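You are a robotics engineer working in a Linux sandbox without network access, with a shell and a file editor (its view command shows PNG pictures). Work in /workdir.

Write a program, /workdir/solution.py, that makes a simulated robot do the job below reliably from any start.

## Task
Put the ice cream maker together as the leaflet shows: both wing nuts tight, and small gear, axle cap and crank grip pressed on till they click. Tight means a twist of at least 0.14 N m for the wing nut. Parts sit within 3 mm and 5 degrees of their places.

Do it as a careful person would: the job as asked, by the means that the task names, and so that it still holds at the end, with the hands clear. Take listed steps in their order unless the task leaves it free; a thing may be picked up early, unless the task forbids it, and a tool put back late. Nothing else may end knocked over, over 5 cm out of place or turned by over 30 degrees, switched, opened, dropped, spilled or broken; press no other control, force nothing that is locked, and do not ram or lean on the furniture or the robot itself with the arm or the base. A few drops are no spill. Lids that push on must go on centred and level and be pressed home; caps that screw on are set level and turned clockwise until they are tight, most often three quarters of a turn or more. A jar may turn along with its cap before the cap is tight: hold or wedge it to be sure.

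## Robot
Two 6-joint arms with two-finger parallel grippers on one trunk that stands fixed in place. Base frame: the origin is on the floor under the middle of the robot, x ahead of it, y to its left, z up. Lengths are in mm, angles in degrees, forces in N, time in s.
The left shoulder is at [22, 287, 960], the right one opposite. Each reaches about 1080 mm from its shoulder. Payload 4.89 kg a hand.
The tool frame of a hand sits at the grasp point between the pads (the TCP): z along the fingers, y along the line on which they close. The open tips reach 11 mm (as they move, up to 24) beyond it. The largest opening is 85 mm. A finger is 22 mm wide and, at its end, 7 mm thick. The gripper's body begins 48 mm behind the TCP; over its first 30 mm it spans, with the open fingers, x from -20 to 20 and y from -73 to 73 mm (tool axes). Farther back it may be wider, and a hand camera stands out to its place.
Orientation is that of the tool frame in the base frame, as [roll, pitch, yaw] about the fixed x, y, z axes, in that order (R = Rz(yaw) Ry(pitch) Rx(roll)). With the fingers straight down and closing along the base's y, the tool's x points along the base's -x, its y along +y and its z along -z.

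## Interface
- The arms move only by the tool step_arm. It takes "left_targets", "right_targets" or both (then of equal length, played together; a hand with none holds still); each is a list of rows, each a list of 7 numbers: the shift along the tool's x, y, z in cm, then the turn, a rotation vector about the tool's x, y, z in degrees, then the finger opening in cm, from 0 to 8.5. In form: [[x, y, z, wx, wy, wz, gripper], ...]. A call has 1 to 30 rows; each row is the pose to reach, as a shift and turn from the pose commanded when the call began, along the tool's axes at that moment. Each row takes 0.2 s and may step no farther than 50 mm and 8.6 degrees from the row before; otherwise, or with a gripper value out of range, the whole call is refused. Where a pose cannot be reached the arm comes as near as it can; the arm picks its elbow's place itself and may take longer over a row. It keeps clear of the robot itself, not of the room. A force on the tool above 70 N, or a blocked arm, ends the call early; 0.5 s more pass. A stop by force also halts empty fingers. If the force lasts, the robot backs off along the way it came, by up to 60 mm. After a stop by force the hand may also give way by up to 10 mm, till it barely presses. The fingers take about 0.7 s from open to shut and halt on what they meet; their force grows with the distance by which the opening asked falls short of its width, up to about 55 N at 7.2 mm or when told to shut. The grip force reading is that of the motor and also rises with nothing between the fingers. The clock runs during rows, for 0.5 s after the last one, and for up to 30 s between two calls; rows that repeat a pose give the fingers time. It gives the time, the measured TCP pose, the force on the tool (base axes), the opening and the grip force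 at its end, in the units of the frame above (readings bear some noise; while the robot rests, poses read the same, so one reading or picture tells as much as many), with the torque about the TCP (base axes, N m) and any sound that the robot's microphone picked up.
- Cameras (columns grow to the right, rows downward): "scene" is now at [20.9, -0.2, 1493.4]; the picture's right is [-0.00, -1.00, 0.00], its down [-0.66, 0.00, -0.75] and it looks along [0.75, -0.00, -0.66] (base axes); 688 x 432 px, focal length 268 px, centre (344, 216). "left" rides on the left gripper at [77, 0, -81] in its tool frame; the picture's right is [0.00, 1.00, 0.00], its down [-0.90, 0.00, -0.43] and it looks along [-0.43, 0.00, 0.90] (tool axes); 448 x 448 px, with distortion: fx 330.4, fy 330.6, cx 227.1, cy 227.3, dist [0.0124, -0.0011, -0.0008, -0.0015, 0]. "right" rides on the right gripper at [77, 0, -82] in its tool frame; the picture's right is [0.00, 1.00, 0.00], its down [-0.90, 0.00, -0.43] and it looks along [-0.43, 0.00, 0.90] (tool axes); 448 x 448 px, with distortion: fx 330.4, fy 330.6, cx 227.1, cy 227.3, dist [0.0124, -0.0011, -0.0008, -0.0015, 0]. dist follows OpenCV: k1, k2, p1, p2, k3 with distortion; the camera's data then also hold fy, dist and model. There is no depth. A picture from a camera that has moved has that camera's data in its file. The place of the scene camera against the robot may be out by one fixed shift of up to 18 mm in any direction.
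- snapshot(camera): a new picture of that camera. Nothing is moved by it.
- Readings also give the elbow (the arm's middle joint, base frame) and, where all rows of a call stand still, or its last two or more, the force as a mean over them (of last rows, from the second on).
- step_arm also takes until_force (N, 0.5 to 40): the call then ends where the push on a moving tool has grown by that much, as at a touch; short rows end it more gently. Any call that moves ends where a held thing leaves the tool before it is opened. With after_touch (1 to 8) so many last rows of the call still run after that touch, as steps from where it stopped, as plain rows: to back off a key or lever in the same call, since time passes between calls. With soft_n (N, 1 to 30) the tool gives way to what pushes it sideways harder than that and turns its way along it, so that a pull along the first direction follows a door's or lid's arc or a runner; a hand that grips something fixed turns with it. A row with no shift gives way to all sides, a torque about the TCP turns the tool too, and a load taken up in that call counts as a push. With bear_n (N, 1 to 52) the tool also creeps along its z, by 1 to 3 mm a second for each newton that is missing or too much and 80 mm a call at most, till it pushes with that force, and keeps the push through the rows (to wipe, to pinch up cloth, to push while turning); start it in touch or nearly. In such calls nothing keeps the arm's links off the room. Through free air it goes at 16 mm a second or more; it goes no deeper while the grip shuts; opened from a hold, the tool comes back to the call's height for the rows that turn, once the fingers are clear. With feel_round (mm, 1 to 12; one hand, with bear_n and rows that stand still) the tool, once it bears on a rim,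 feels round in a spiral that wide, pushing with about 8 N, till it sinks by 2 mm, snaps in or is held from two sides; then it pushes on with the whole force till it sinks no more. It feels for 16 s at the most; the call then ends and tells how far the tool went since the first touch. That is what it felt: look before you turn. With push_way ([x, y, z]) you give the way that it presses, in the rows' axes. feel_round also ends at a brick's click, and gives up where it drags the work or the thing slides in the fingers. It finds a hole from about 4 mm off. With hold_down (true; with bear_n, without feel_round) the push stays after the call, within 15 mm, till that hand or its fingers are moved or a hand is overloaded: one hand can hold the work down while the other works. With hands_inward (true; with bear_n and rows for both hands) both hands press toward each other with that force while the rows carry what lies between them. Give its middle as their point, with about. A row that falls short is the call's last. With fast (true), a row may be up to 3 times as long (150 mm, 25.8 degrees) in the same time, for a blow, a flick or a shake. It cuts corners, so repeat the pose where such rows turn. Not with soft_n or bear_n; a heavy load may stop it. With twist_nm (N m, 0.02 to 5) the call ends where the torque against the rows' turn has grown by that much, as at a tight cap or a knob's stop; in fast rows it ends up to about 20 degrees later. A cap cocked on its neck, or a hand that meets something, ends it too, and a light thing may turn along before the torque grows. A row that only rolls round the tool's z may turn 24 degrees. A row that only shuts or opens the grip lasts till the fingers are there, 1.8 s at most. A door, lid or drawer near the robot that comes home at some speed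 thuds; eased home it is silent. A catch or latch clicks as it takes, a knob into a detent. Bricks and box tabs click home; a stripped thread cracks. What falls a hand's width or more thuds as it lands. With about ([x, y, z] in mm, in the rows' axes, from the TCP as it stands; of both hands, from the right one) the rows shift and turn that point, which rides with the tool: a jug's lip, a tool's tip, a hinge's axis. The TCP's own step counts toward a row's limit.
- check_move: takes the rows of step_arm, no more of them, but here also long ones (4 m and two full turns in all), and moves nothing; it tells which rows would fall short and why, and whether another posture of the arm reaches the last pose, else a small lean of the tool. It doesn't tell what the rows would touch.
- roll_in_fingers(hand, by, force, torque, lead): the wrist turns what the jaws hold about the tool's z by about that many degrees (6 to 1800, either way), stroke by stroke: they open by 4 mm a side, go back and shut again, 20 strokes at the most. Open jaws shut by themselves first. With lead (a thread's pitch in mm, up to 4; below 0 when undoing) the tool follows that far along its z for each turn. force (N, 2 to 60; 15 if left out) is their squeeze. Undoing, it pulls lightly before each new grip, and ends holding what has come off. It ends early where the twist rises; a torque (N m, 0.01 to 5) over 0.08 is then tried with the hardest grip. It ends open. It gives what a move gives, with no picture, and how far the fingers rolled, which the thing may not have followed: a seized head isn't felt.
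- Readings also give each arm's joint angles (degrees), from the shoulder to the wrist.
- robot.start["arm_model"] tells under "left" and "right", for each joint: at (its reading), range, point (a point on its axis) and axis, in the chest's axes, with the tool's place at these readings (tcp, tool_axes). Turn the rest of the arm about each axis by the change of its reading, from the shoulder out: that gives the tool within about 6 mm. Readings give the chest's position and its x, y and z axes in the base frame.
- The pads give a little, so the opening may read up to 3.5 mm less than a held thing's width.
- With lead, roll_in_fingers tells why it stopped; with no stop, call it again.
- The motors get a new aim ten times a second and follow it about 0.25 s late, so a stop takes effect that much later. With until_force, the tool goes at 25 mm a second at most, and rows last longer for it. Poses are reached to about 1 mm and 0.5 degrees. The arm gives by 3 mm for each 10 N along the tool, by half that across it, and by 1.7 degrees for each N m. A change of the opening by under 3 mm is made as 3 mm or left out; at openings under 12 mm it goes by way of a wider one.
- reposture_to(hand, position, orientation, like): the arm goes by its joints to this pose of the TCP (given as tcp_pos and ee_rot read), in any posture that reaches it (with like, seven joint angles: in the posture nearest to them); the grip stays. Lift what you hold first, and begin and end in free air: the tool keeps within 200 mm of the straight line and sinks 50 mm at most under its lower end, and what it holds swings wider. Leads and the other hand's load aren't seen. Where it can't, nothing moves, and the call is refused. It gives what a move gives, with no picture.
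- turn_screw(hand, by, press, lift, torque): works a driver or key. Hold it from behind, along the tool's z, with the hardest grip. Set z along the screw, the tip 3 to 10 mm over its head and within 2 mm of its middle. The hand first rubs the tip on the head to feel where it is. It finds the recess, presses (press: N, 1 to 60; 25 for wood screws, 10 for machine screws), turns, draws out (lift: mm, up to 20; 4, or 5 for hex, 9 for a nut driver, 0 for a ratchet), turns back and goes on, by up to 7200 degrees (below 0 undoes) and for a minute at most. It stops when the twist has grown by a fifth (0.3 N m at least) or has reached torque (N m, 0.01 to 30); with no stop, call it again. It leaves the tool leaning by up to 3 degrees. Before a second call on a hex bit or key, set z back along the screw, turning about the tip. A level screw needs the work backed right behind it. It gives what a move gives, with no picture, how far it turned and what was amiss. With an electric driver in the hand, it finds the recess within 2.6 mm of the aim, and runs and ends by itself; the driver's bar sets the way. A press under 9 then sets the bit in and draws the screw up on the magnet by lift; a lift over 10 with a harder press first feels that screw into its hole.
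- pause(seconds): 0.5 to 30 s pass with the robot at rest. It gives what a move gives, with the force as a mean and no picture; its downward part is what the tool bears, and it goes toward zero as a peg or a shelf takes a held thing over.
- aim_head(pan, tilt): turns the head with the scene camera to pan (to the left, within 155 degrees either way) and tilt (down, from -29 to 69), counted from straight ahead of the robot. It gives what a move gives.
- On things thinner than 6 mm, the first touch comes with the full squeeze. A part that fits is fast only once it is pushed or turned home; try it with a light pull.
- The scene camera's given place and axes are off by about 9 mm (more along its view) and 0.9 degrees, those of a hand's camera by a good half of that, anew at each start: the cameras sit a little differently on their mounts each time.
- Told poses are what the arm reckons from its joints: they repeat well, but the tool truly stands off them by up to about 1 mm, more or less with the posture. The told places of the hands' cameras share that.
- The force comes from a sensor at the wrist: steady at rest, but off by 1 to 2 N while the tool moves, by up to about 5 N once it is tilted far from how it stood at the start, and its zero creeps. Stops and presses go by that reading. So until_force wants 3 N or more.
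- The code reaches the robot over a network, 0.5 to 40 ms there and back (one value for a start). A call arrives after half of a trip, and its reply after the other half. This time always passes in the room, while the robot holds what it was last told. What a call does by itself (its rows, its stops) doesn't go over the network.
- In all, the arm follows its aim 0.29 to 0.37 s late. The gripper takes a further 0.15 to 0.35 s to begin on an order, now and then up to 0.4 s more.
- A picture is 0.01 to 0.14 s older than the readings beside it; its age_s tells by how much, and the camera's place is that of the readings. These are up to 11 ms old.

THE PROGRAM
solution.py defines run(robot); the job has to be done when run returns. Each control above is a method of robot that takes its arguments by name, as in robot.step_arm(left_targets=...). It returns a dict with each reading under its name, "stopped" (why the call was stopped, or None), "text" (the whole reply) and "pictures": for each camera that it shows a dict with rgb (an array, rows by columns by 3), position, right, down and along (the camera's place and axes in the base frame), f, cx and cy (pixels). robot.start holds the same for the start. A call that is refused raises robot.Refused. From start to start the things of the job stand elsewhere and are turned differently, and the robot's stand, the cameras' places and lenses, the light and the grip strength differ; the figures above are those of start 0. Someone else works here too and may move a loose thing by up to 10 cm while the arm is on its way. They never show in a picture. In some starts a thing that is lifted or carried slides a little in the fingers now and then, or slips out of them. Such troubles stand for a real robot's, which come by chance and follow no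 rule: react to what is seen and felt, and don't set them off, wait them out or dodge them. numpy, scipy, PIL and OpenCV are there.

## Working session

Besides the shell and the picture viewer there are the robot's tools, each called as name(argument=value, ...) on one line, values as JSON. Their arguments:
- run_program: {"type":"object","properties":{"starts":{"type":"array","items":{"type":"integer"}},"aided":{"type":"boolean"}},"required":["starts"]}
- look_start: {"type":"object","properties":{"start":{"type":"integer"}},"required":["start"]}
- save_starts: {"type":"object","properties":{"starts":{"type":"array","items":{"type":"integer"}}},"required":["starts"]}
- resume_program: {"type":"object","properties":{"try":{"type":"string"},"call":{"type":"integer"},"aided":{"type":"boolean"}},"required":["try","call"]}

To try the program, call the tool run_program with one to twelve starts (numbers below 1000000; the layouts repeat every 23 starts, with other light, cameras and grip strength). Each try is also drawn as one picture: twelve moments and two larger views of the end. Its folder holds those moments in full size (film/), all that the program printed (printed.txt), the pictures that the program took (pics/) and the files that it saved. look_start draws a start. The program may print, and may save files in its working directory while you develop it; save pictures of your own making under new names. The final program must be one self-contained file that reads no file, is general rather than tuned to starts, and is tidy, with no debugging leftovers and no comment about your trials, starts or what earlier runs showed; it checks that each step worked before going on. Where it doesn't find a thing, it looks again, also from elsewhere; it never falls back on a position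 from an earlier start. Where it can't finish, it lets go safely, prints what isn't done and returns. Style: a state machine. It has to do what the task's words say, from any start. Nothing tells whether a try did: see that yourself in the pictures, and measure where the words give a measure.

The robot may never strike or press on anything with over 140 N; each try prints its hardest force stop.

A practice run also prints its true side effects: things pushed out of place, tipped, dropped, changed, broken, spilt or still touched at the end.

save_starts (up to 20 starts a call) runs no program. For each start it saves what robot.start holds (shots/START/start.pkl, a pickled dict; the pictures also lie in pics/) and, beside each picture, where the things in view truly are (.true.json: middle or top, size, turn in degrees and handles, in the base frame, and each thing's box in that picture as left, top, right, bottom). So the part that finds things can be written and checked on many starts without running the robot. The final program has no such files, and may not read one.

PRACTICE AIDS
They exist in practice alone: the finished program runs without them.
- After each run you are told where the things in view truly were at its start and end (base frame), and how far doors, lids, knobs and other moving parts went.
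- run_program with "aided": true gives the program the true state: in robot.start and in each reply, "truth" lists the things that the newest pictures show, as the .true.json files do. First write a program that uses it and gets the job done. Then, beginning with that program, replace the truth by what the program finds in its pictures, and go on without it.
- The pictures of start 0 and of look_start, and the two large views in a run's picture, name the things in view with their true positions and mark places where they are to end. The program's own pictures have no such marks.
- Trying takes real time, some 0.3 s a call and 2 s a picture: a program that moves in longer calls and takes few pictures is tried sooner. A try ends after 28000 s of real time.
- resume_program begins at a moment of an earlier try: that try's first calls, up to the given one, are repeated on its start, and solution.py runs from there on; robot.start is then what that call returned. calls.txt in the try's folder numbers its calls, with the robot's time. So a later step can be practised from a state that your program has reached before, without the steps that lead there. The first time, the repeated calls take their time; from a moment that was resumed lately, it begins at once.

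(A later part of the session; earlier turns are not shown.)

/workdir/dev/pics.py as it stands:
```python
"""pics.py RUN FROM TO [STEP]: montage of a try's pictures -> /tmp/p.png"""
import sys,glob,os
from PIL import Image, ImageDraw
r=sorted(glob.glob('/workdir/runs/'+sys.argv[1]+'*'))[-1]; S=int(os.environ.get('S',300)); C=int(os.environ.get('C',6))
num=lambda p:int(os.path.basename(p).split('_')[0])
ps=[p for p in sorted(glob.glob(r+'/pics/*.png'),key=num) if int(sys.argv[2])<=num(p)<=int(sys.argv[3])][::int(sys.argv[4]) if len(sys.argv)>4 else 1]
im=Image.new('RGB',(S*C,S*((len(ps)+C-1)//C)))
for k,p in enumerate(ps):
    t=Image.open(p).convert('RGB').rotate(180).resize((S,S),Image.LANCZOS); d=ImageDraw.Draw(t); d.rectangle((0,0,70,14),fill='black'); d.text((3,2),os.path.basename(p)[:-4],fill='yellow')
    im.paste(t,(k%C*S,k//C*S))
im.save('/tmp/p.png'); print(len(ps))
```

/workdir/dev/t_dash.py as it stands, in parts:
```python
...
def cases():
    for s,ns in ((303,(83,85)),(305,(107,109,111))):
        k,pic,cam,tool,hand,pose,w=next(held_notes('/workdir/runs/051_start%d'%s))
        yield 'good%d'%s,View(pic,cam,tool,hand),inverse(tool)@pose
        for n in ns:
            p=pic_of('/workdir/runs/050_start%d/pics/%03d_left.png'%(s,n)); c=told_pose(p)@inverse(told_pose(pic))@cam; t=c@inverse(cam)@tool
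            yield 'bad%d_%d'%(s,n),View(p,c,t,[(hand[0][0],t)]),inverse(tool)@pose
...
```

run_program(starts=[312,313,314,315,316,317,318,319,320,321,322,323])

```text
start 312: the program ran to its end; ended at 1272 s after 567 calls; force stops 0; side effects: none; picture: runs/053_start312/film.png
truly, at the start (base frame, mm): cream can middle [938.0, 321.0, 798.0], turned 114.0 degrees; dasher middle [725.0, 270.0, 820.0], turned -90.0 degrees; can cover middle [865.0, 501.0, 770.0], turned 92.0 degrees; gear bridge middle [824.0, -231.0, 783.0], turned 88.0 degrees; flanged bush middle [739.0, 403.0, 767.0], turned -73.0 degrees; wheel spacer middle [788.0, 532.0, 754.0], turned 66.0 degrees; crank wheel middle [691.0, -83.0, 774.0], turned 141.0 degrees; wing nut middle [688.0, 308.0, 766.0], turned -164.0 degrees; wing nut middle [655.0, 424.0, 766.0], turned 140.0 degrees; small gear middle [944.0, -167.0, 763.0], turned -5.0 degrees; axle cap middle [680.0, -185.0, 767.0], turned -90.0 degrees; crank grip middle [689.0, 23.0, 770.0], turned 35.0 degrees; ice cream maker work board middle [790.0, 100.0, 774.0], turned -90.0 degrees; ice cream maker tub middle [840.0, 100.0, 824.0], turned -90.0 degrees
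truly, at the end (base frame, mm): cream can middle [836.0, 101.0, 810.0], turned 107.0 degrees; dasher middle [836.0, 101.0, 835.0], turned 88.0 degrees; can cover middle [837.0, 101.0, 854.0], turned 85.0 degrees; gear bridge middle [858.0, 101.0, 886.0], turned -89.0 degrees; flanged bush middle [837.0, 101.0, 876.0], turned -67.0 degrees; crank wheel middle [893.0, 102.0, 900.0], turned -87.0 degrees; wing nut middle [836.0, 174.0, 885.0], turned 146.0 degrees; wing nut middle [838.0, 27.0, 885.0], turned -15.0 degrees; small gear middle [836.0, 101.0, 890.0], turned -19.0 degrees; axle cap middle [894.0, 102.0, 904.0], turned -90.0 degrees; crank grip middle [924.0, 103.0, 913.0], turned 64.0 degrees
truly, parts that move: kitchen scale tare button slides from 0 (shut) to 2 (open) mm: -0 at the start, -0 to -0 on the way, -0 at the end
Setback (left wing nut): the part has slipped out of the hand
Setback (left wing nut): the part is not in the hand
The left wing nut has borne 0.25 N m.
Setback (right wing nut): the part has slipped out of the hand
The right wing nut has borne 0.27 N m.
The ice cream maker is put together.

start 313: the program ran to its end; ended at 1243 s after 577 calls; force stops 0; side effects: none; picture: runs/053_start313/film.png
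truly, at the start (base frame, mm): cream can middle [870.0, 270.0, 798.0], turned -90.0 degrees; dasher middle [725.0, 270.0, 820.0], turned -90.0 degrees; can cover middle [846.0, 401.0, 770.0], turned 92.0 degrees; gear bridge middle [896.0, -142.0, 786.0], turned -76.0 degrees; flanged bush middle [835.0, 478.0, 767.0], turned 86.0 degrees; wheel spacer middle [759.0, 417.0, 763.0], turned 139.0 degrees; crank wheel middle [688.0, -155.0, 774.0], turned 114.0 degrees; wing nut middle [729.0, 344.0, 766.0], turned 71.0 degrees; wing nut middle [628.0, 328.0, 760.0], turned 144.0 degrees; small gear middle [778.0, -266.0, 764.0], turned -33.0 degrees; axle cap middle [736.0, 155.0, 767.0], turned -20.0 degrees; crank grip middle [710.0, -255.0, 777.0], turned -90.0 degrees; ice cream maker work board middle [790.0, 100.0, 774.0], turned -90.0 degrees; ice cream maker tub middle [840.0, 100.0, 824.0], turned -90.0 degrees
truly, at the end (base frame, mm): cream can middle [840.0, 101.0, 810.0], turned -72.0 degrees; dasher middle [841.0, 102.0, 835.0], turned 90.0 degrees; can cover middle [841.0, 102.0, 854.0], turned 94.0 degrees; gear bridge middle [862.0, 102.0, 886.0], turned -90.0 degrees; flanged bush middle [841.0, 102.0, 876.0], turned 83.0 degrees; crank wheel middle [897.0, 102.0, 900.0], turned -90.0 degrees; wing nut middle [840.0, 175.0, 885.0], turned -92.0 degrees; wing nut middle [840.0, 28.0, 885.0], turned -71.0 degrees; small gear middle [841.0, 102.0, 890.0], turned -126.0 degrees; axle cap middle [897.0, 102.0, 904.0], turned -28.0 degrees; crank grip middle [928.0, 102.0, 913.0], turned -65.0 degrees
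Setback (left wing nut): the part has slipped out of the hand
The left wing nut has borne 0.27 N m.
The right wing nut has borne 0.24 N m.
Setback (wheel spacer): the part is not in the hand
Setback (wheel spacer): the part has slipped out of the hand
The ice cream maker is put together.

start 314: the program ran to its end; ended at 2112 s after 872 calls; force stops 0; side effects: none; picture: runs/053_start314/film.png
truly, at the start (base frame, mm): cream can middle [950.0, 277.0, 798.0], turned 11.0 degrees; dasher middle [775.0, 270.0, 820.0], turned -90.0 degrees; can cover middle [945.0, 408.0, 770.0], turned 154.0 degrees; gear bridge middle [940.0, -155.0, 786.0], turned 107.0 degrees; flanged bush middle [847.0, 393.0, 767.0], turned -76.0 degrees; wheel spacer middle [773.0, 440.0, 763.0], turned 25.0 degrees; crank wheel middle [765.0, -80.0, 774.0], turned -90.0 degrees; wing nut middle [701.0, 424.0, 766.0], turned -114.0 degrees; small gear middle [883.0, -265.0, 764.0], turned 84.0 degrees; axle cap middle [716.0, -160.0, 767.0], turned 81.0 degrees; crank grip middle [773.0, -184.0, 770.0], turned -43.0 degrees; kitchen scale tare button middle [964.0, -560.0, 779.0], slid to -0.0 (shut 0.0, open 2.0)
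truly, at the end (base frame, mm): cream can middle [890.0, 97.0, 810.0], turned 4.0 degrees; dasher middle [890.0, 97.0, 835.0], turned 89.0 degrees; can cover middle [890.0, 97.0, 854.0], turned 145.0 degrees; gear bridge middle [911.0, 96.0, 886.0], turned -91.0 degrees; flanged bush middle [890.0, 97.0, 876.0], turned 71.0 degrees; wheel spacer middle [946.0, 96.0, 880.0], turned 129.0 degrees; crank wheel middle [946.0, 96.0, 900.0], turned -89.0 degrees; wing nut middle [891.0, 171.0, 885.0], turned 101.0 degrees; wing nut middle [889.0, 24.0, 885.0], turned -172.0 degrees; small gear middle [890.0, 97.0, 890.0], turned -164.0 degrees; axle cap middle [947.0, 96.0, 904.0], turned -159.0 degrees; crank grip middle [977.0, 96.0, 913.0], turned -179.0 degrees
truly, parts that move: kitchen scale tare button slides from 0 (shut) to 2 (open) mm: -0 at the start, -0 to -0 on the way, -0 at the end
Setback (left wing nut): the part is not in the hand
Setback (left wing nut): the part is not in the hand
Setback (left wing nut): the part is not in the hand
Setback (left wing nut): the part is not in the hand
The left wing nut has borne 0.24 N m.
Setback (right wing nut): the part has slipped out of the hand
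The right wing nut has borne 0.25 N m.
Setback (flanged bush): the part has slipped out of the hand
Setback (flanged bush): the part has slipped out of the hand
Setback (small gear): the part has slipped out of the hand
Setback (crank wheel): the part has slipped out of the hand
Setback (crank grip): the part has slipped out of the hand
The ice cream maker is put together.

start 315: the program ran to its end; ended at 1956 s after 836 calls; force stops 0; side effects: none; picture: runs/053_start315/film.png
truly, at the start (base frame, mm): cream can middle [926.0, 116.0, 798.0], turned 75.0 degrees; dasher middle [725.0, 120.0, 820.0], turned -90.0 degrees; can cover middle [898.0, 232.0, 770.0], turned 96.0 degrees; gear bridge middle [863.0, -388.0, 783.0], turned 129.0 degrees; flanged bush middle [792.0, 217.0, 767.0], turned -180.0 degrees; wheel spacer middle [878.0, 313.0, 763.0], turned 66.0 degrees; crank wheel middle [764.0, -200.0, 774.0], turned 163.0 degrees; wing nut middle [760.0, 89.0, 766.0], turned 76.0 degrees; wing nut middle [648.0, 341.0, 766.0], turned -179.0 degrees; small gear middle [784.0, -418.0, 764.0], turned -26.0 degrees; axle cap middle [680.0, -335.0, 767.0], turned -90.0 degrees; crank grip middle [727.0, -340.0, 770.0], turned -124.0 degrees; ice cream maker work board middle [790.0, -50.0, 774.0], turned -90.0 degrees; ice cream maker tub middle [840.0, -50.0, 824.0], turned -90.0 degrees
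truly, at the end (base frame, mm): cream can middle [839.0, -51.0, 810.0], turned 75.0 degrees; dasher middle [840.0, -50.0, 835.0], turned -91.0 degrees; can cover middle [840.0, -50.0, 854.0], turned 126.0 degrees; gear bridge middle [861.0, -52.0, 886.0], turned -91.0 degrees; flanged bush middle [840.0, -51.0, 876.0], turned -176.0 degrees; wheel spacer middle [896.0, -52.0, 880.0], turned 114.0 degrees; crank wheel middle [896.0, -52.0, 900.0], turned -92.0 degrees; wing nut middle [840.0, 23.0, 885.0], turned -12.0 degrees; wing nut middle [838.0, -124.0, 885.0], turned 48.0 degrees; small gear middle [840.0, -50.0, 890.0], turned -19.0 degrees; axle cap middle [897.0, -52.0, 904.0], turned 78.0 degrees; crank grip middle [927.0, -54.0, 913.0], turned -61.0 degrees
truly, parts that move: kitchen scale tare button slides from 0 (shut) to 2 (open) mm: -0 at the start, -0 to -0 on the way, -0 at the end
Setback (dasher): the part is not in the machine
Setback (dasher): something is missing
Setback (dasher): something is missing
Setback (dasher): something is missing
Setback (dasher): something is missing
Setback (dasher): something is missing
Setback (dasher): something is missing
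Setback (dasher): this grasp does not suit the machine
Setback (left wing nut): the part has slipped out of the hand
The left wing nut has borne 0.30 N m.
The right wing nut has borne 0.25 N m.
Setback (flanged bush): the part is not in the hand
The ice cream maker is put together.

start 316: the program ran to its end; ended at 1228 s after 568 calls; force stops 0; side effects: none; picture: runs/053_start316/film.png
truly, at the start (base frame, mm): cream can middle [833.0, 86.0, 798.0], turned 54.0 degrees; dasher middle [725.0, 70.0, 820.0], turned -90.0 degrees; can cover middle [842.0, 227.0, 770.0], turned -6.0 degrees; gear bridge middle [928.0, -392.0, 781.0], turned -108.0 degrees; flanged bush middle [747.0, 335.0, 758.0], turned -24.0 degrees; wheel spacer middle [801.0, 307.0, 763.0], turned -173.0 degrees; crank wheel middle [697.0, -211.0, 774.0], turned 178.0 degrees; wing nut middle [954.0, 203.0, 757.0], turned 61.0 degrees; wing nut middle [661.0, 220.0, 766.0], turned -95.0 degrees; small gear middle [781.0, -432.0, 764.0], turned 49.0 degrees; axle cap middle [670.0, -374.0, 767.0], turned -41.0 degrees; crank grip middle [680.0, -458.0, 770.0], turned 31.0 degrees; ice cream maker work board middle [790.0, -100.0, 774.0], turned -90.0 degrees; ice cream maker tub middle [840.0, -100.0, 824.0], turned -90.0 degrees
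truly, at the end (base frame, mm): cream can middle [839.0, -100.0, 810.0], turned 29.0 degrees; dasher middle [839.0, -100.0, 835.0], turned 96.0 degrees; can cover middle [840.0, -100.0, 854.0], turned 100.0 degrees; gear bridge middle [861.0, -100.0, 886.0], turned -90.0 degrees; flanged bush middle [839.0, -100.0, 876.0], turned 35.0 degrees; wheel spacer middle [896.0, -100.0, 880.0], turned -101.0 degrees; crank wheel middle [896.0, -100.0, 900.0], turned -89.0 degrees; wing nut middle [839.0, -173.0, 885.0], turned 78.0 degrees; wing nut middle [839.0, -26.0, 885.0], turned -32.0 degrees; small gear middle [839.0, -100.0, 890.0], turned 54.0 degrees; crank grip middle [927.0, -100.0, 913.0], turned -116.0 degrees
truly, parts that move: kitchen scale tare button slides from 0 (shut) to 2 (open) mm: -0 at the start, -0 to -0 on the way, -0 at the end
The left wing nut has borne 0.29 N m.
Setback (right wing nut): the part has moved
Setback (right wing nut): the part is not where it was
The right wing nut has borne 0.27 N m.
The ice cream maker is put together.

start 317: the program ran to its end; ended at 982 s after 468 calls; force stops 0; side effects: none; picture: runs/053_start317/film.png
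truly, at the start (base frame, mm): cream can middle [854.0, 265.0, 798.0], turned 12.0 degrees; dasher middle [725.0, 270.0, 820.0], turned -90.0 degrees; can cover middle [896.0, 487.0, 770.0], turned -48.0 degrees; gear bridge middle [890.0, -190.0, 783.0], turned -35.0 degrees; flanged bush middle [737.0, 502.0, 767.0], turned -64.0 degrees; wheel spacer middle [738.0, 416.0, 763.0], turned 159.0 degrees; crank wheel middle [681.0, 14.0, 774.0], turned 147.0 degrees; wing nut middle [678.0, 242.0, 766.0], turned -59.0 degrees; wing nut middle [642.0, 285.0, 768.0], turned -180.0 degrees; small gear middle [743.0, -277.0, 764.0], turned -148.0 degrees; axle cap middle [662.0, -94.0, 767.0], turned 45.0 degrees; crank grip middle [788.0, -43.0, 770.0], turned -43.0 degrees
truly, at the end (base frame, mm): cream can middle [841.0, 99.0, 810.0], turned 47.0 degrees; dasher middle [841.0, 98.0, 835.0], turned 88.0 degrees; can cover middle [842.0, 99.0, 854.0], turned -54.0 degrees; gear bridge middle [863.0, 98.0, 886.0], turned -92.0 degrees; flanged bush middle [842.0, 99.0, 876.0], turned -61.0 degrees; crank wheel middle [898.0, 96.0, 900.0], turned -93.0 degrees; wing nut middle [844.0, 172.0, 885.0], turned -96.0 degrees; wing nut middle [839.0, 25.0, 885.0], turned 75.0 degrees; small gear middle [842.0, 98.0, 890.0], turned 88.0 degrees; axle cap middle [898.0, 96.0, 904.0], turned 51.0 degrees; crank grip middle [929.0, 95.0, 913.0], turned -143.0 degrees
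truly, parts that move: salad spinner crank turns from 0 (shut) to 360 (open) degrees: 0 at the start, 0 to 0 on the way, 0 at the end; kitchen scale tare button slides from 0 (shut) to 2 (open) mm: -0 at the start, -0 to -0 on the way, -0 at the end
The left wing nut has borne 0.26 N m.
The right wing nut has borne 0.30 N m.
The ice cream maker is put together.

start 318: the program ran to its end; ended at 1104 s after 512 calls; force stops 0; side effects: none; picture: runs/053_start318/film.png
truly, at the start (base frame, mm): cream can middle [841.0, 171.0, 798.0], turned 7.0 degrees; dasher middle [725.0, 170.0, 820.0], turned -90.0 degrees; can cover middle [794.0, 397.0, 770.0], turned 106.0 degrees; gear bridge middle [867.0, -203.0, 786.0], turned -110.0 degrees; flanged bush middle [873.0, 274.0, 767.0], turned 81.0 degrees; wheel spacer middle [713.0, 395.0, 763.0], turned -3.0 degrees; crank wheel middle [682.0, -222.0, 774.0], turned -40.0 degrees; wing nut middle [688.0, 303.0, 766.0], turned -8.0 degrees; wing nut middle [658.0, 399.0, 766.0], turned -132.0 degrees; small gear middle [812.0, -346.0, 764.0], turned -169.0 degrees; axle cap middle [668.0, -317.0, 767.0], turned -145.0 degrees; crank grip middle [726.0, -110.0, 770.0], turned -90.0 degrees; ice cream maker work board middle [790.0, 0.0, 774.0], turned -90.0 degrees; ice cream maker tub middle [840.0, 0.0, 824.0], turned -90.0 degrees
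truly, at the end (base frame, mm): cream can middle [842.0, -2.0, 810.0], turned 37.0 degrees; dasher middle [843.0, -2.0, 835.0], turned 90.0 degrees; can cover middle [843.0, -1.0, 854.0], turned -169.0 degrees; gear bridge middle [864.0, -3.0, 886.0], turned -91.0 degrees; flanged bush middle [843.0, -2.0, 876.0], turned 173.0 degrees; wheel spacer middle [899.0, -3.0, 880.0], turned 123.0 degrees; crank wheel middle [899.0, -3.0, 900.0], turned -92.0 degrees; wing nut middle [843.0, 72.0, 885.0], turned -94.0 degrees; wing nut middle [842.0, -75.0, 885.0], turned 27.0 degrees; small gear middle [843.0, -2.0, 890.0], turned 89.0 degrees; axle cap middle [900.0, -3.0, 904.0], turned 85.0 degrees; crank grip middle [930.0, -4.0, 913.0], turned -111.0 degrees
truly, parts that move: salad spinner crank turns from 0 (shut) to 360 (open) degrees: 0 at the start, 0 to 0 on the way, 0 at the end; kitchen scale tare button slides from 0 (shut) to 2 (open) mm: -0 at the start, -0 to -0 on the way, -0 at the end
The left wing nut has borne 0.29 N m.
The right wing nut has borne 0.27 N m.
Setback (flanged bush): the move was cut short
Setback (flanged bush): the part is not in the hand
The ice cream maker is put together.

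start 319: the program ran to its end; ended at 1034 s after 497 calls; force stops 0; side effects: none; picture: runs/053_start319/film.png
truly, at the start (base frame, mm): cream can middle [923.0, 104.0, 798.0], turned 169.0 degrees; dasher middle [725.0, 120.0, 820.0], turned -90.0 degrees; can cover middle [869.0, 349.0, 770.0], turned -81.0 degrees; gear bridge middle [859.0, -269.0, 783.0], turned 93.0 degrees; flanged bush middle [744.0, 216.0, 767.0], turned 51.0 degrees; wheel spacer middle [739.0, 329.0, 763.0], turned -22.0 degrees; crank wheel middle [687.0, -225.0, 774.0], turned 106.0 degrees; wing nut middle [856.0, 194.0, 766.0], turned 84.0 degrees; wing nut middle [671.0, 282.0, 766.0], turned -56.0 degrees; small gear middle [831.0, -412.0, 764.0], turned 36.0 degrees; axle cap middle [680.0, -335.0, 767.0], turned -90.0 degrees; crank grip middle [685.0, -393.0, 770.0], turned 93.0 degrees; ice cream maker work board middle [790.0, -50.0, 774.0], turned -90.0 degrees; ice cream maker tub middle [840.0, -50.0, 824.0], turned -90.0 degrees
truly, at the end (base frame, mm): cream can middle [840.0, -51.0, 810.0], turned 164.0 degrees; dasher middle [841.0, -51.0, 835.0], turned 90.0 degrees; can cover middle [841.0, -51.0, 854.0], turned -18.0 degrees; gear bridge middle [862.0, -52.0, 886.0], turned -89.0 degrees; flanged bush middle [840.0, -51.0, 876.0], turned 149.0 degrees; wheel spacer middle [897.0, -51.0, 880.0], turned 100.0 degrees; crank wheel middle [897.0, -51.0, 900.0], turned -91.0 degrees; wing nut middle [841.0, -125.0, 885.0], turned 37.0 degrees; wing nut middle [840.0, 22.0, 885.0], turned 176.0 degrees; small gear middle [841.0, -51.0, 890.0], turned 55.0 degrees; axle cap middle [898.0, -51.0, 904.0], turned 127.0 degrees;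 crank grip middle [928.0, -52.0, 913.0], turned 111.0 degrees
truly, parts that move: salad spinner crank turns from 0 (shut) to 360 (open) degrees: 0 at the start, 0 to 0 on the way, 0 at the end
The left wing nut has borne 0.27 N m.
The right wing nut has borne 0.26 N m.
The ice cream maker is put together.

start 320: the program ran to its end; ended at 1244 s after 569 calls; force stops 0; side effects: none; picture: runs/053_start320/film.png
truly, at the start (base frame, mm): cream can middle [886.0, 168.0, 798.0], turned 109.0 degrees; dasher middle [775.0, 170.0, 820.0], turned -90.0 degrees; can cover middle [890.0, 307.0, 770.0], turned 75.0 degrees; gear bridge middle [944.0, -263.0, 785.0], turned 112.0 degrees; flanged bush middle [785.0, 307.0, 767.0], turned -54.0 degrees; crank wheel middle [780.0, -153.0, 774.0], turned -5.0 degrees; wing nut middle [759.0, 237.0, 766.0], turned 28.0 degrees; wing nut middle [696.0, 316.0, 766.0], turned -179.0 degrees; small gear middle [854.0, -364.0, 764.0], turned -158.0 degrees; axle cap middle [719.0, -230.0, 767.0], turned -108.0 degrees; crank grip middle [916.0, -114.0, 770.0], turned -13.0 degrees
truly, at the end (base frame, mm): cream can middle [892.0, 0.0, 810.0], turned 168.0 degrees; dasher middle [892.0, 0.0, 835.0], turned -91.0 degrees; can cover middle [892.0, 0.0, 854.0], turned 133.0 degrees; gear bridge middle [914.0, 0.0, 886.0], turned -91.0 degrees; flanged bush middle [893.0, 0.0, 876.0], turned 63.0 degrees; wheel spacer middle [949.0, -1.0, 880.0], turned -22.0 degrees; crank wheel middle [949.0, -1.0, 900.0], turned -90.0 degrees; wing nut middle [893.0, 74.0, 885.0], turned -75.0 degrees; wing nut middle [891.0, -73.0, 885.0], turned -60.0 degrees; small gear middle [892.0, 0.0, 890.0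], turned 160.0 degrees; axle cap middle [949.0, -1.0, 904.0], turned 89.0 degrees; crank grip middle [980.0, -1.0, 913.0], turned -135.0 degrees
The left wing nut has borne 0.25 N m.
The right wing nut has borne 0.25 N m.
Setback (axle cap): the part is not in the hand
The ice cream maker is put together.

start 321: the program ran to its end; ended at 1139 s after 531 calls; force stops 0; side effects: none; picture: runs/053_start321/film.png
truly, at the start (base frame, mm): cream can middle [870.0, 270.0, 798.0], turned -90.0 degrees; dasher middle [725.0, 270.0, 820.0], turned -90.0 degrees; can cover middle [865.0, 424.0, 770.0], turned -70.0 degrees; gear bridge middle [802.0, -219.0, 785.0], turned 54.0 degrees; flanged bush middle [760.0, 469.0, 767.0], turned -5.0 degrees; wheel spacer middle [857.0, 507.0, 763.0], turned 82.0 degrees; crank wheel middle [749.0, -51.0, 774.0], turned 2.0 degrees; wing nut middle [699.0, 411.0, 766.0], turned 86.0 degrees; wing nut middle [621.0, 337.0, 756.0], turned -73.0 degrees; small gear middle [744.0, -190.0, 764.0], turned -89.0 degrees; axle cap middle [668.0, -158.0, 767.0], turned -157.0 degrees; crank grip middle [731.0, 26.0, 770.0], turned -158.0 degrees; ice cream maker work board middle [790.0, 100.0, 774.0], turned -90.0 degrees; ice cream maker tub middle [840.0, 100.0, 824.0], turned -90.0 degrees
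truly, at the end (base frame, mm): cream can middle [839.0, 98.0, 810.0], turned -75.0 degrees; dasher middle [839.0, 98.0, 835.0], turned 88.0 degrees; can cover middle [840.0, 98.0, 854.0], turned -68.0 degrees; gear bridge middle [861.0, 97.0, 886.0], turned -91.0 degrees; flanged bush middle [840.0, 98.0, 876.0], turned -11.0 degrees; crank wheel middle [896.0, 96.0, 900.0], turned -93.0 degrees; wing nut middle [841.0, 172.0, 885.0], turned -95.0 degrees; wing nut middle [838.0, 25.0, 885.0], turned -15.0 degrees; small gear middle [839.0, 98.0, 890.0], turned -91.0 degrees; axle cap middle [896.0, 96.0, 904.0], turned -150.0 degrees; crank grip middle [927.0, 95.0, 913.0], turned -110.0 degrees
truly, parts that move: kitchen scale tare button slides from 0 (shut) to 2 (open) mm: -0 at the start, -0 to -0 on the way, -0 at the end; white tart box right side turns from 90 (shut) to 0 (open) degrees: 0 at the start, 0 to 0 on the way, 0 at the end; white tart box right back ear turns from 90 (shut) to 0 (open) degrees: 0 at the start, 0 to 0 on the way, 0 at the end; white tart box right front ear turns from 90 (shut) to 0 (open) degrees: -0 at the start, -0 to -0 on the way, -0 at the end; white tart box right lid wing turns from 90 (shut) to 0 (open) degrees: 0 at the start, 0 to 0 on the way, 0 at the end
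The left wing nut has borne 0.26 N m.
The right wing nut has borne 0.27 N m.
Setback (small gear): the part is caught
The ice cream maker is put together.

start 322: the program ran to its end; ended at 1777 s after 674 calls; force stops 0; side effects: none; picture: runs/053_start322/film.png
truly, at the start (base frame, mm): cream can middle [835.0, 101.0, 798.0], turned 164.0 degrees; dasher middle [725.0, 120.0, 820.0], turned -90.0 degrees; can cover middle [903.0, 271.0, 770.0], turned 144.0 degrees; gear bridge middle [934.0, -296.0, 781.0], turned -104.0 degrees; flanged bush middle [807.0, 339.0, 767.0], turned -130.0 degrees; wheel spacer middle [760.0, 231.0, 763.0], turned -123.0 degrees; crank wheel middle [730.0, -208.0, 774.0], turned 116.0 degrees; wing nut middle [963.0, 86.0, 757.0], turned -134.0 degrees; wing nut middle [671.0, 358.0, 766.0], turned 107.0 degrees; small gear middle [776.0, -403.0, 764.0], turned -1.0 degrees; axle cap middle [676.0, -308.0, 767.0], turned -26.0 degrees; crank grip middle [729.0, -387.0, 770.0], turned -90.0 degrees; ice cream maker work board middle [790.0, -50.0, 774.0], turned -90.0 degrees; ice cream maker tub middle [840.0, -50.0, 824.0], turned -90.0 degrees
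truly, at the end (base frame, mm): cream can middle [842.0, -50.0, 810.0], turned -148.0 degrees; can cover middle [842.0, -50.0, 854.0], turned 177.0 degrees; gear bridge middle [863.0, -50.0, 886.0], turned -91.0 degrees; flanged bush middle [807.0, 339.0, 767.0], turned -130.0 degrees; wheel spacer middle [760.0, 231.0, 763.0], turned -123.0 degrees; crank wheel middle [730.0, -208.0, 774.0], turned 116.0 degrees; small gear middle [776.0, -403.0, 764.0], turned -1.0 degrees; axle cap middle [676.0, -308.0, 767.0], turned -26.0 degrees; crank grip middle [729.0, -387.0, 770.0], turned -90.0 degrees
truly, parts that move: kitchen scale tare button slides from 0 (shut) to 2 (open) mm: -0 at the start, -0 to -0 on the way, -0 at the end
Setback (dasher): the part has slipped out of the hand
Setback (dasher): the part has slipped out of the hand
The left wing nut has borne 0.27 N m.
Setback (right wing nut): the part is not in the hand
Setback (right wing nut): the part is not in the hand
Setback (right wing nut): the part is not in the hand
Setback (right wing nut): the part is not in the hand
Setback (right wing nut): something is missing
Setback (right wing nut): no grasp suits the part
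Setback (right wing nut): something is missing
Setback (right wing nut): something is missing
Setback (right wing nut): something is missing
Setback (right wing nut): something is missing
Setback (right wing nut): no grasp suits the part
Setback (right wing nut): something is missing
Not done: right wing nut, flanged bush, wheel spacer, small gear, crank wheel, axle cap, crank grip.

start 323: the program ran to its end; ended at 1044 s after 495 calls; force stops 0; side effects: none; picture: runs/053_start323/film.png
truly, at the start (base frame, mm): cream can middle [811.0, 177.0, 798.0], turned 73.0 degrees; dasher middle [725.0, 170.0, 820.0], turned -90.0 degrees; can cover middle [718.0, 411.0, 770.0], turned 102.0 degrees; gear bridge middle [890.0, -309.0, 782.0], turned -33.0 degrees; flanged bush middle [869.0, 402.0, 767.0], turned -23.0 degrees; wheel spacer middle [742.0, 280.0, 763.0], turned -176.0 degrees; crank wheel middle [690.0, -46.0, 774.0], turned 83.0 degrees; wing nut middle [693.0, 73.0, 766.0], turned -154.0 degrees; wing nut middle [651.0, 323.0, 766.0], turned -54.0 degrees; small gear middle [745.0, -290.0, 764.0], turned -90.0 degrees; axle cap middle [680.0, -285.0, 767.0], turned -90.0 degrees; crank grip middle [734.0, -227.0, 770.0], turned -55.0 degrees; ice cream maker tub middle [840.0, 0.0, 824.0], turned -90.0 degrees; ice cream maker work board middle [790.0, 0.0, 774.0], turned -90.0 degrees
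truly, at the end (base frame, mm): cream can middle [840.0, 1.0, 810.0], turned 132.0 degrees; dasher middle [840.0, 1.0, 835.0], turned 91.0 degrees; can cover middle [841.0, 1.0, 854.0], turned -178.0 degrees; gear bridge middle [862.0, 2.0, 886.0], turned -89.0 degrees; flanged bush middle [841.0, 1.0, 876.0], turned 66.0 degrees; crank wheel middle [897.0, 2.0, 900.0], turned -87.0 degrees; wing nut middle [839.0, 74.0, 885.0], turned 57.0 degrees; wing nut middle [842.0, -73.0, 885.0], turned 34.0 degrees; small gear middle [840.0, 1.0, 890.0], turned 163.0 degrees; axle cap middle [897.0, 2.0, 904.0], turned 121.0 degrees; crank grip middle [928.0, 4.0, 913.0], turned -137.0 degrees
truly, parts that move: salad spinner crank turns from 0 (shut) to 360 (open) degrees: 0 at the start, 0 to 0 on the way, 0 at the end; kitchen scale tare button slides from 0 (shut) to 2 (open) mm: -0 at the start, -0 to -0 on the way, -0 at the end
Setback (can cover): the part is not in the hand
The left wing nut has borne 0.26 N m.
The right wing nut has borne 0.24 N m.
The ice cream maker is put together.
```

```bash
cd /workdir; cat dev/ends.py; python3 dev/ends.py '053_*'
```

```text
"""ends.py GLOB: the last two hand pictures of each try -> /tmp/e.png"""
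import sys,glob,os
from PIL import Image, ImageDraw
runs=sorted(glob.glob('/workdir/runs/'+sys.argv[1])); S=300; C=6
im=Image.new('RGB',(S*C,S*((2*len(runs)+C-1)//C)))
for i,r in enumerate(runs):
    ps=sorted(glob.glob(r+'/pics/*.png'),key=lambda p:int(os.path.basename(p).split('_')[0]))[-2:]
    for j,p in enumerate(ps):
        t=Image.open(p).convert('RGB').rotate(180).crop((54,54,394,394)).resize((S,S),Image.LANCZOS); ImageDraw.Draw(t).text((3,3),r[-3:],fill='yellow')
        k=2*i+j; im.paste(t,(k%C*S,k//C*S))
im.save('/tmp/e.png')
```

View /tmp/e.png

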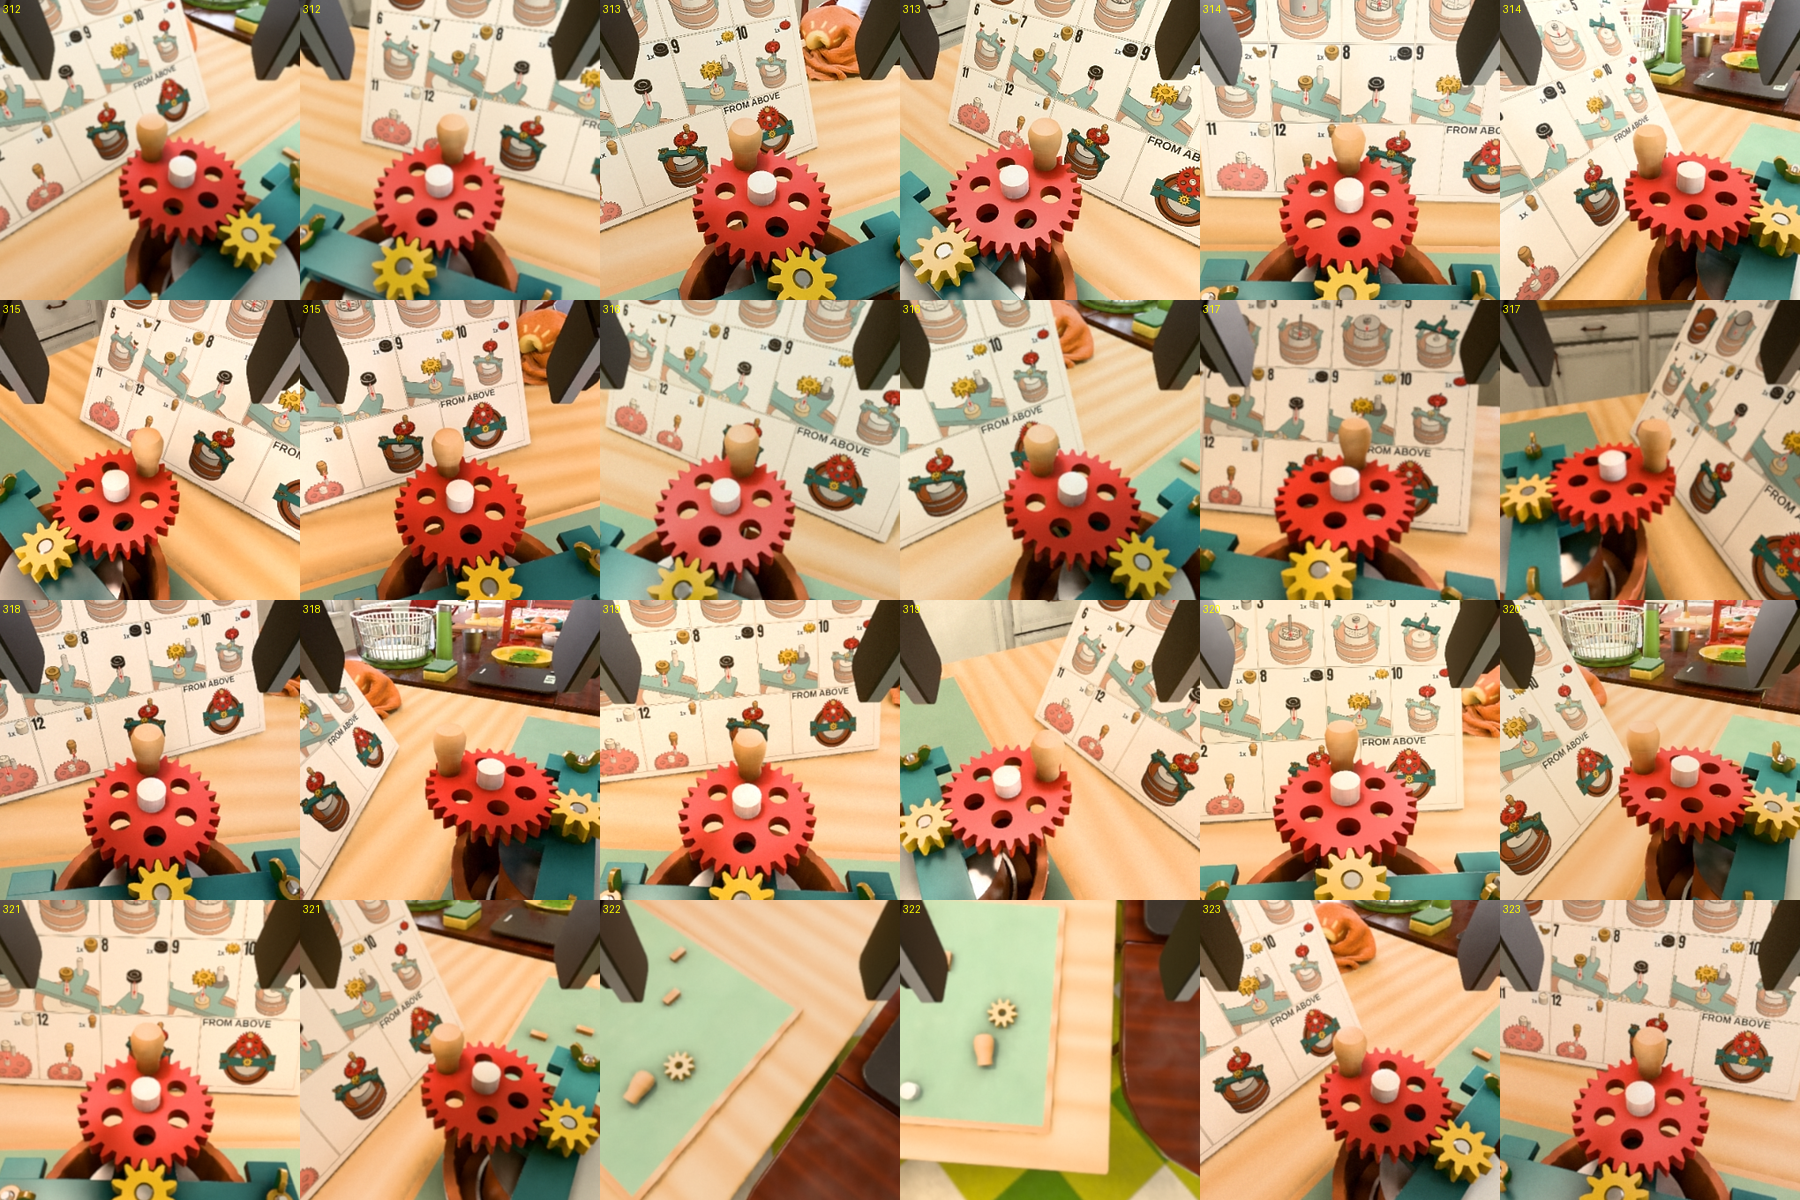

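```bash
cd /workdir; ls runs/053_start322/pics | grep png | sed -n 70,130p | sed 's/_left.png/l/;s/_right.png/r/' | tr '\n' ' '; S=225 C=8 python3 dev/pics.py 053_start322 290 440
```

```text
297l 299l 301l 304l 306l 310l 319l 321l 323l 326l 329l 331l 334l 344l 346l 348l 351l 353l 355l 357l 359l 361l 363l 366r 368r 370r 372r 374r 376r 378r 382l 384l 386l 390l 397l 399l 402l 404l 406l 408l 410l 412l 414l 416l 419r 421r 423r 426r 428r 430r 432r 435l 437l 439l 442l 449l 451l 453l 455l 457l 459l 54
```

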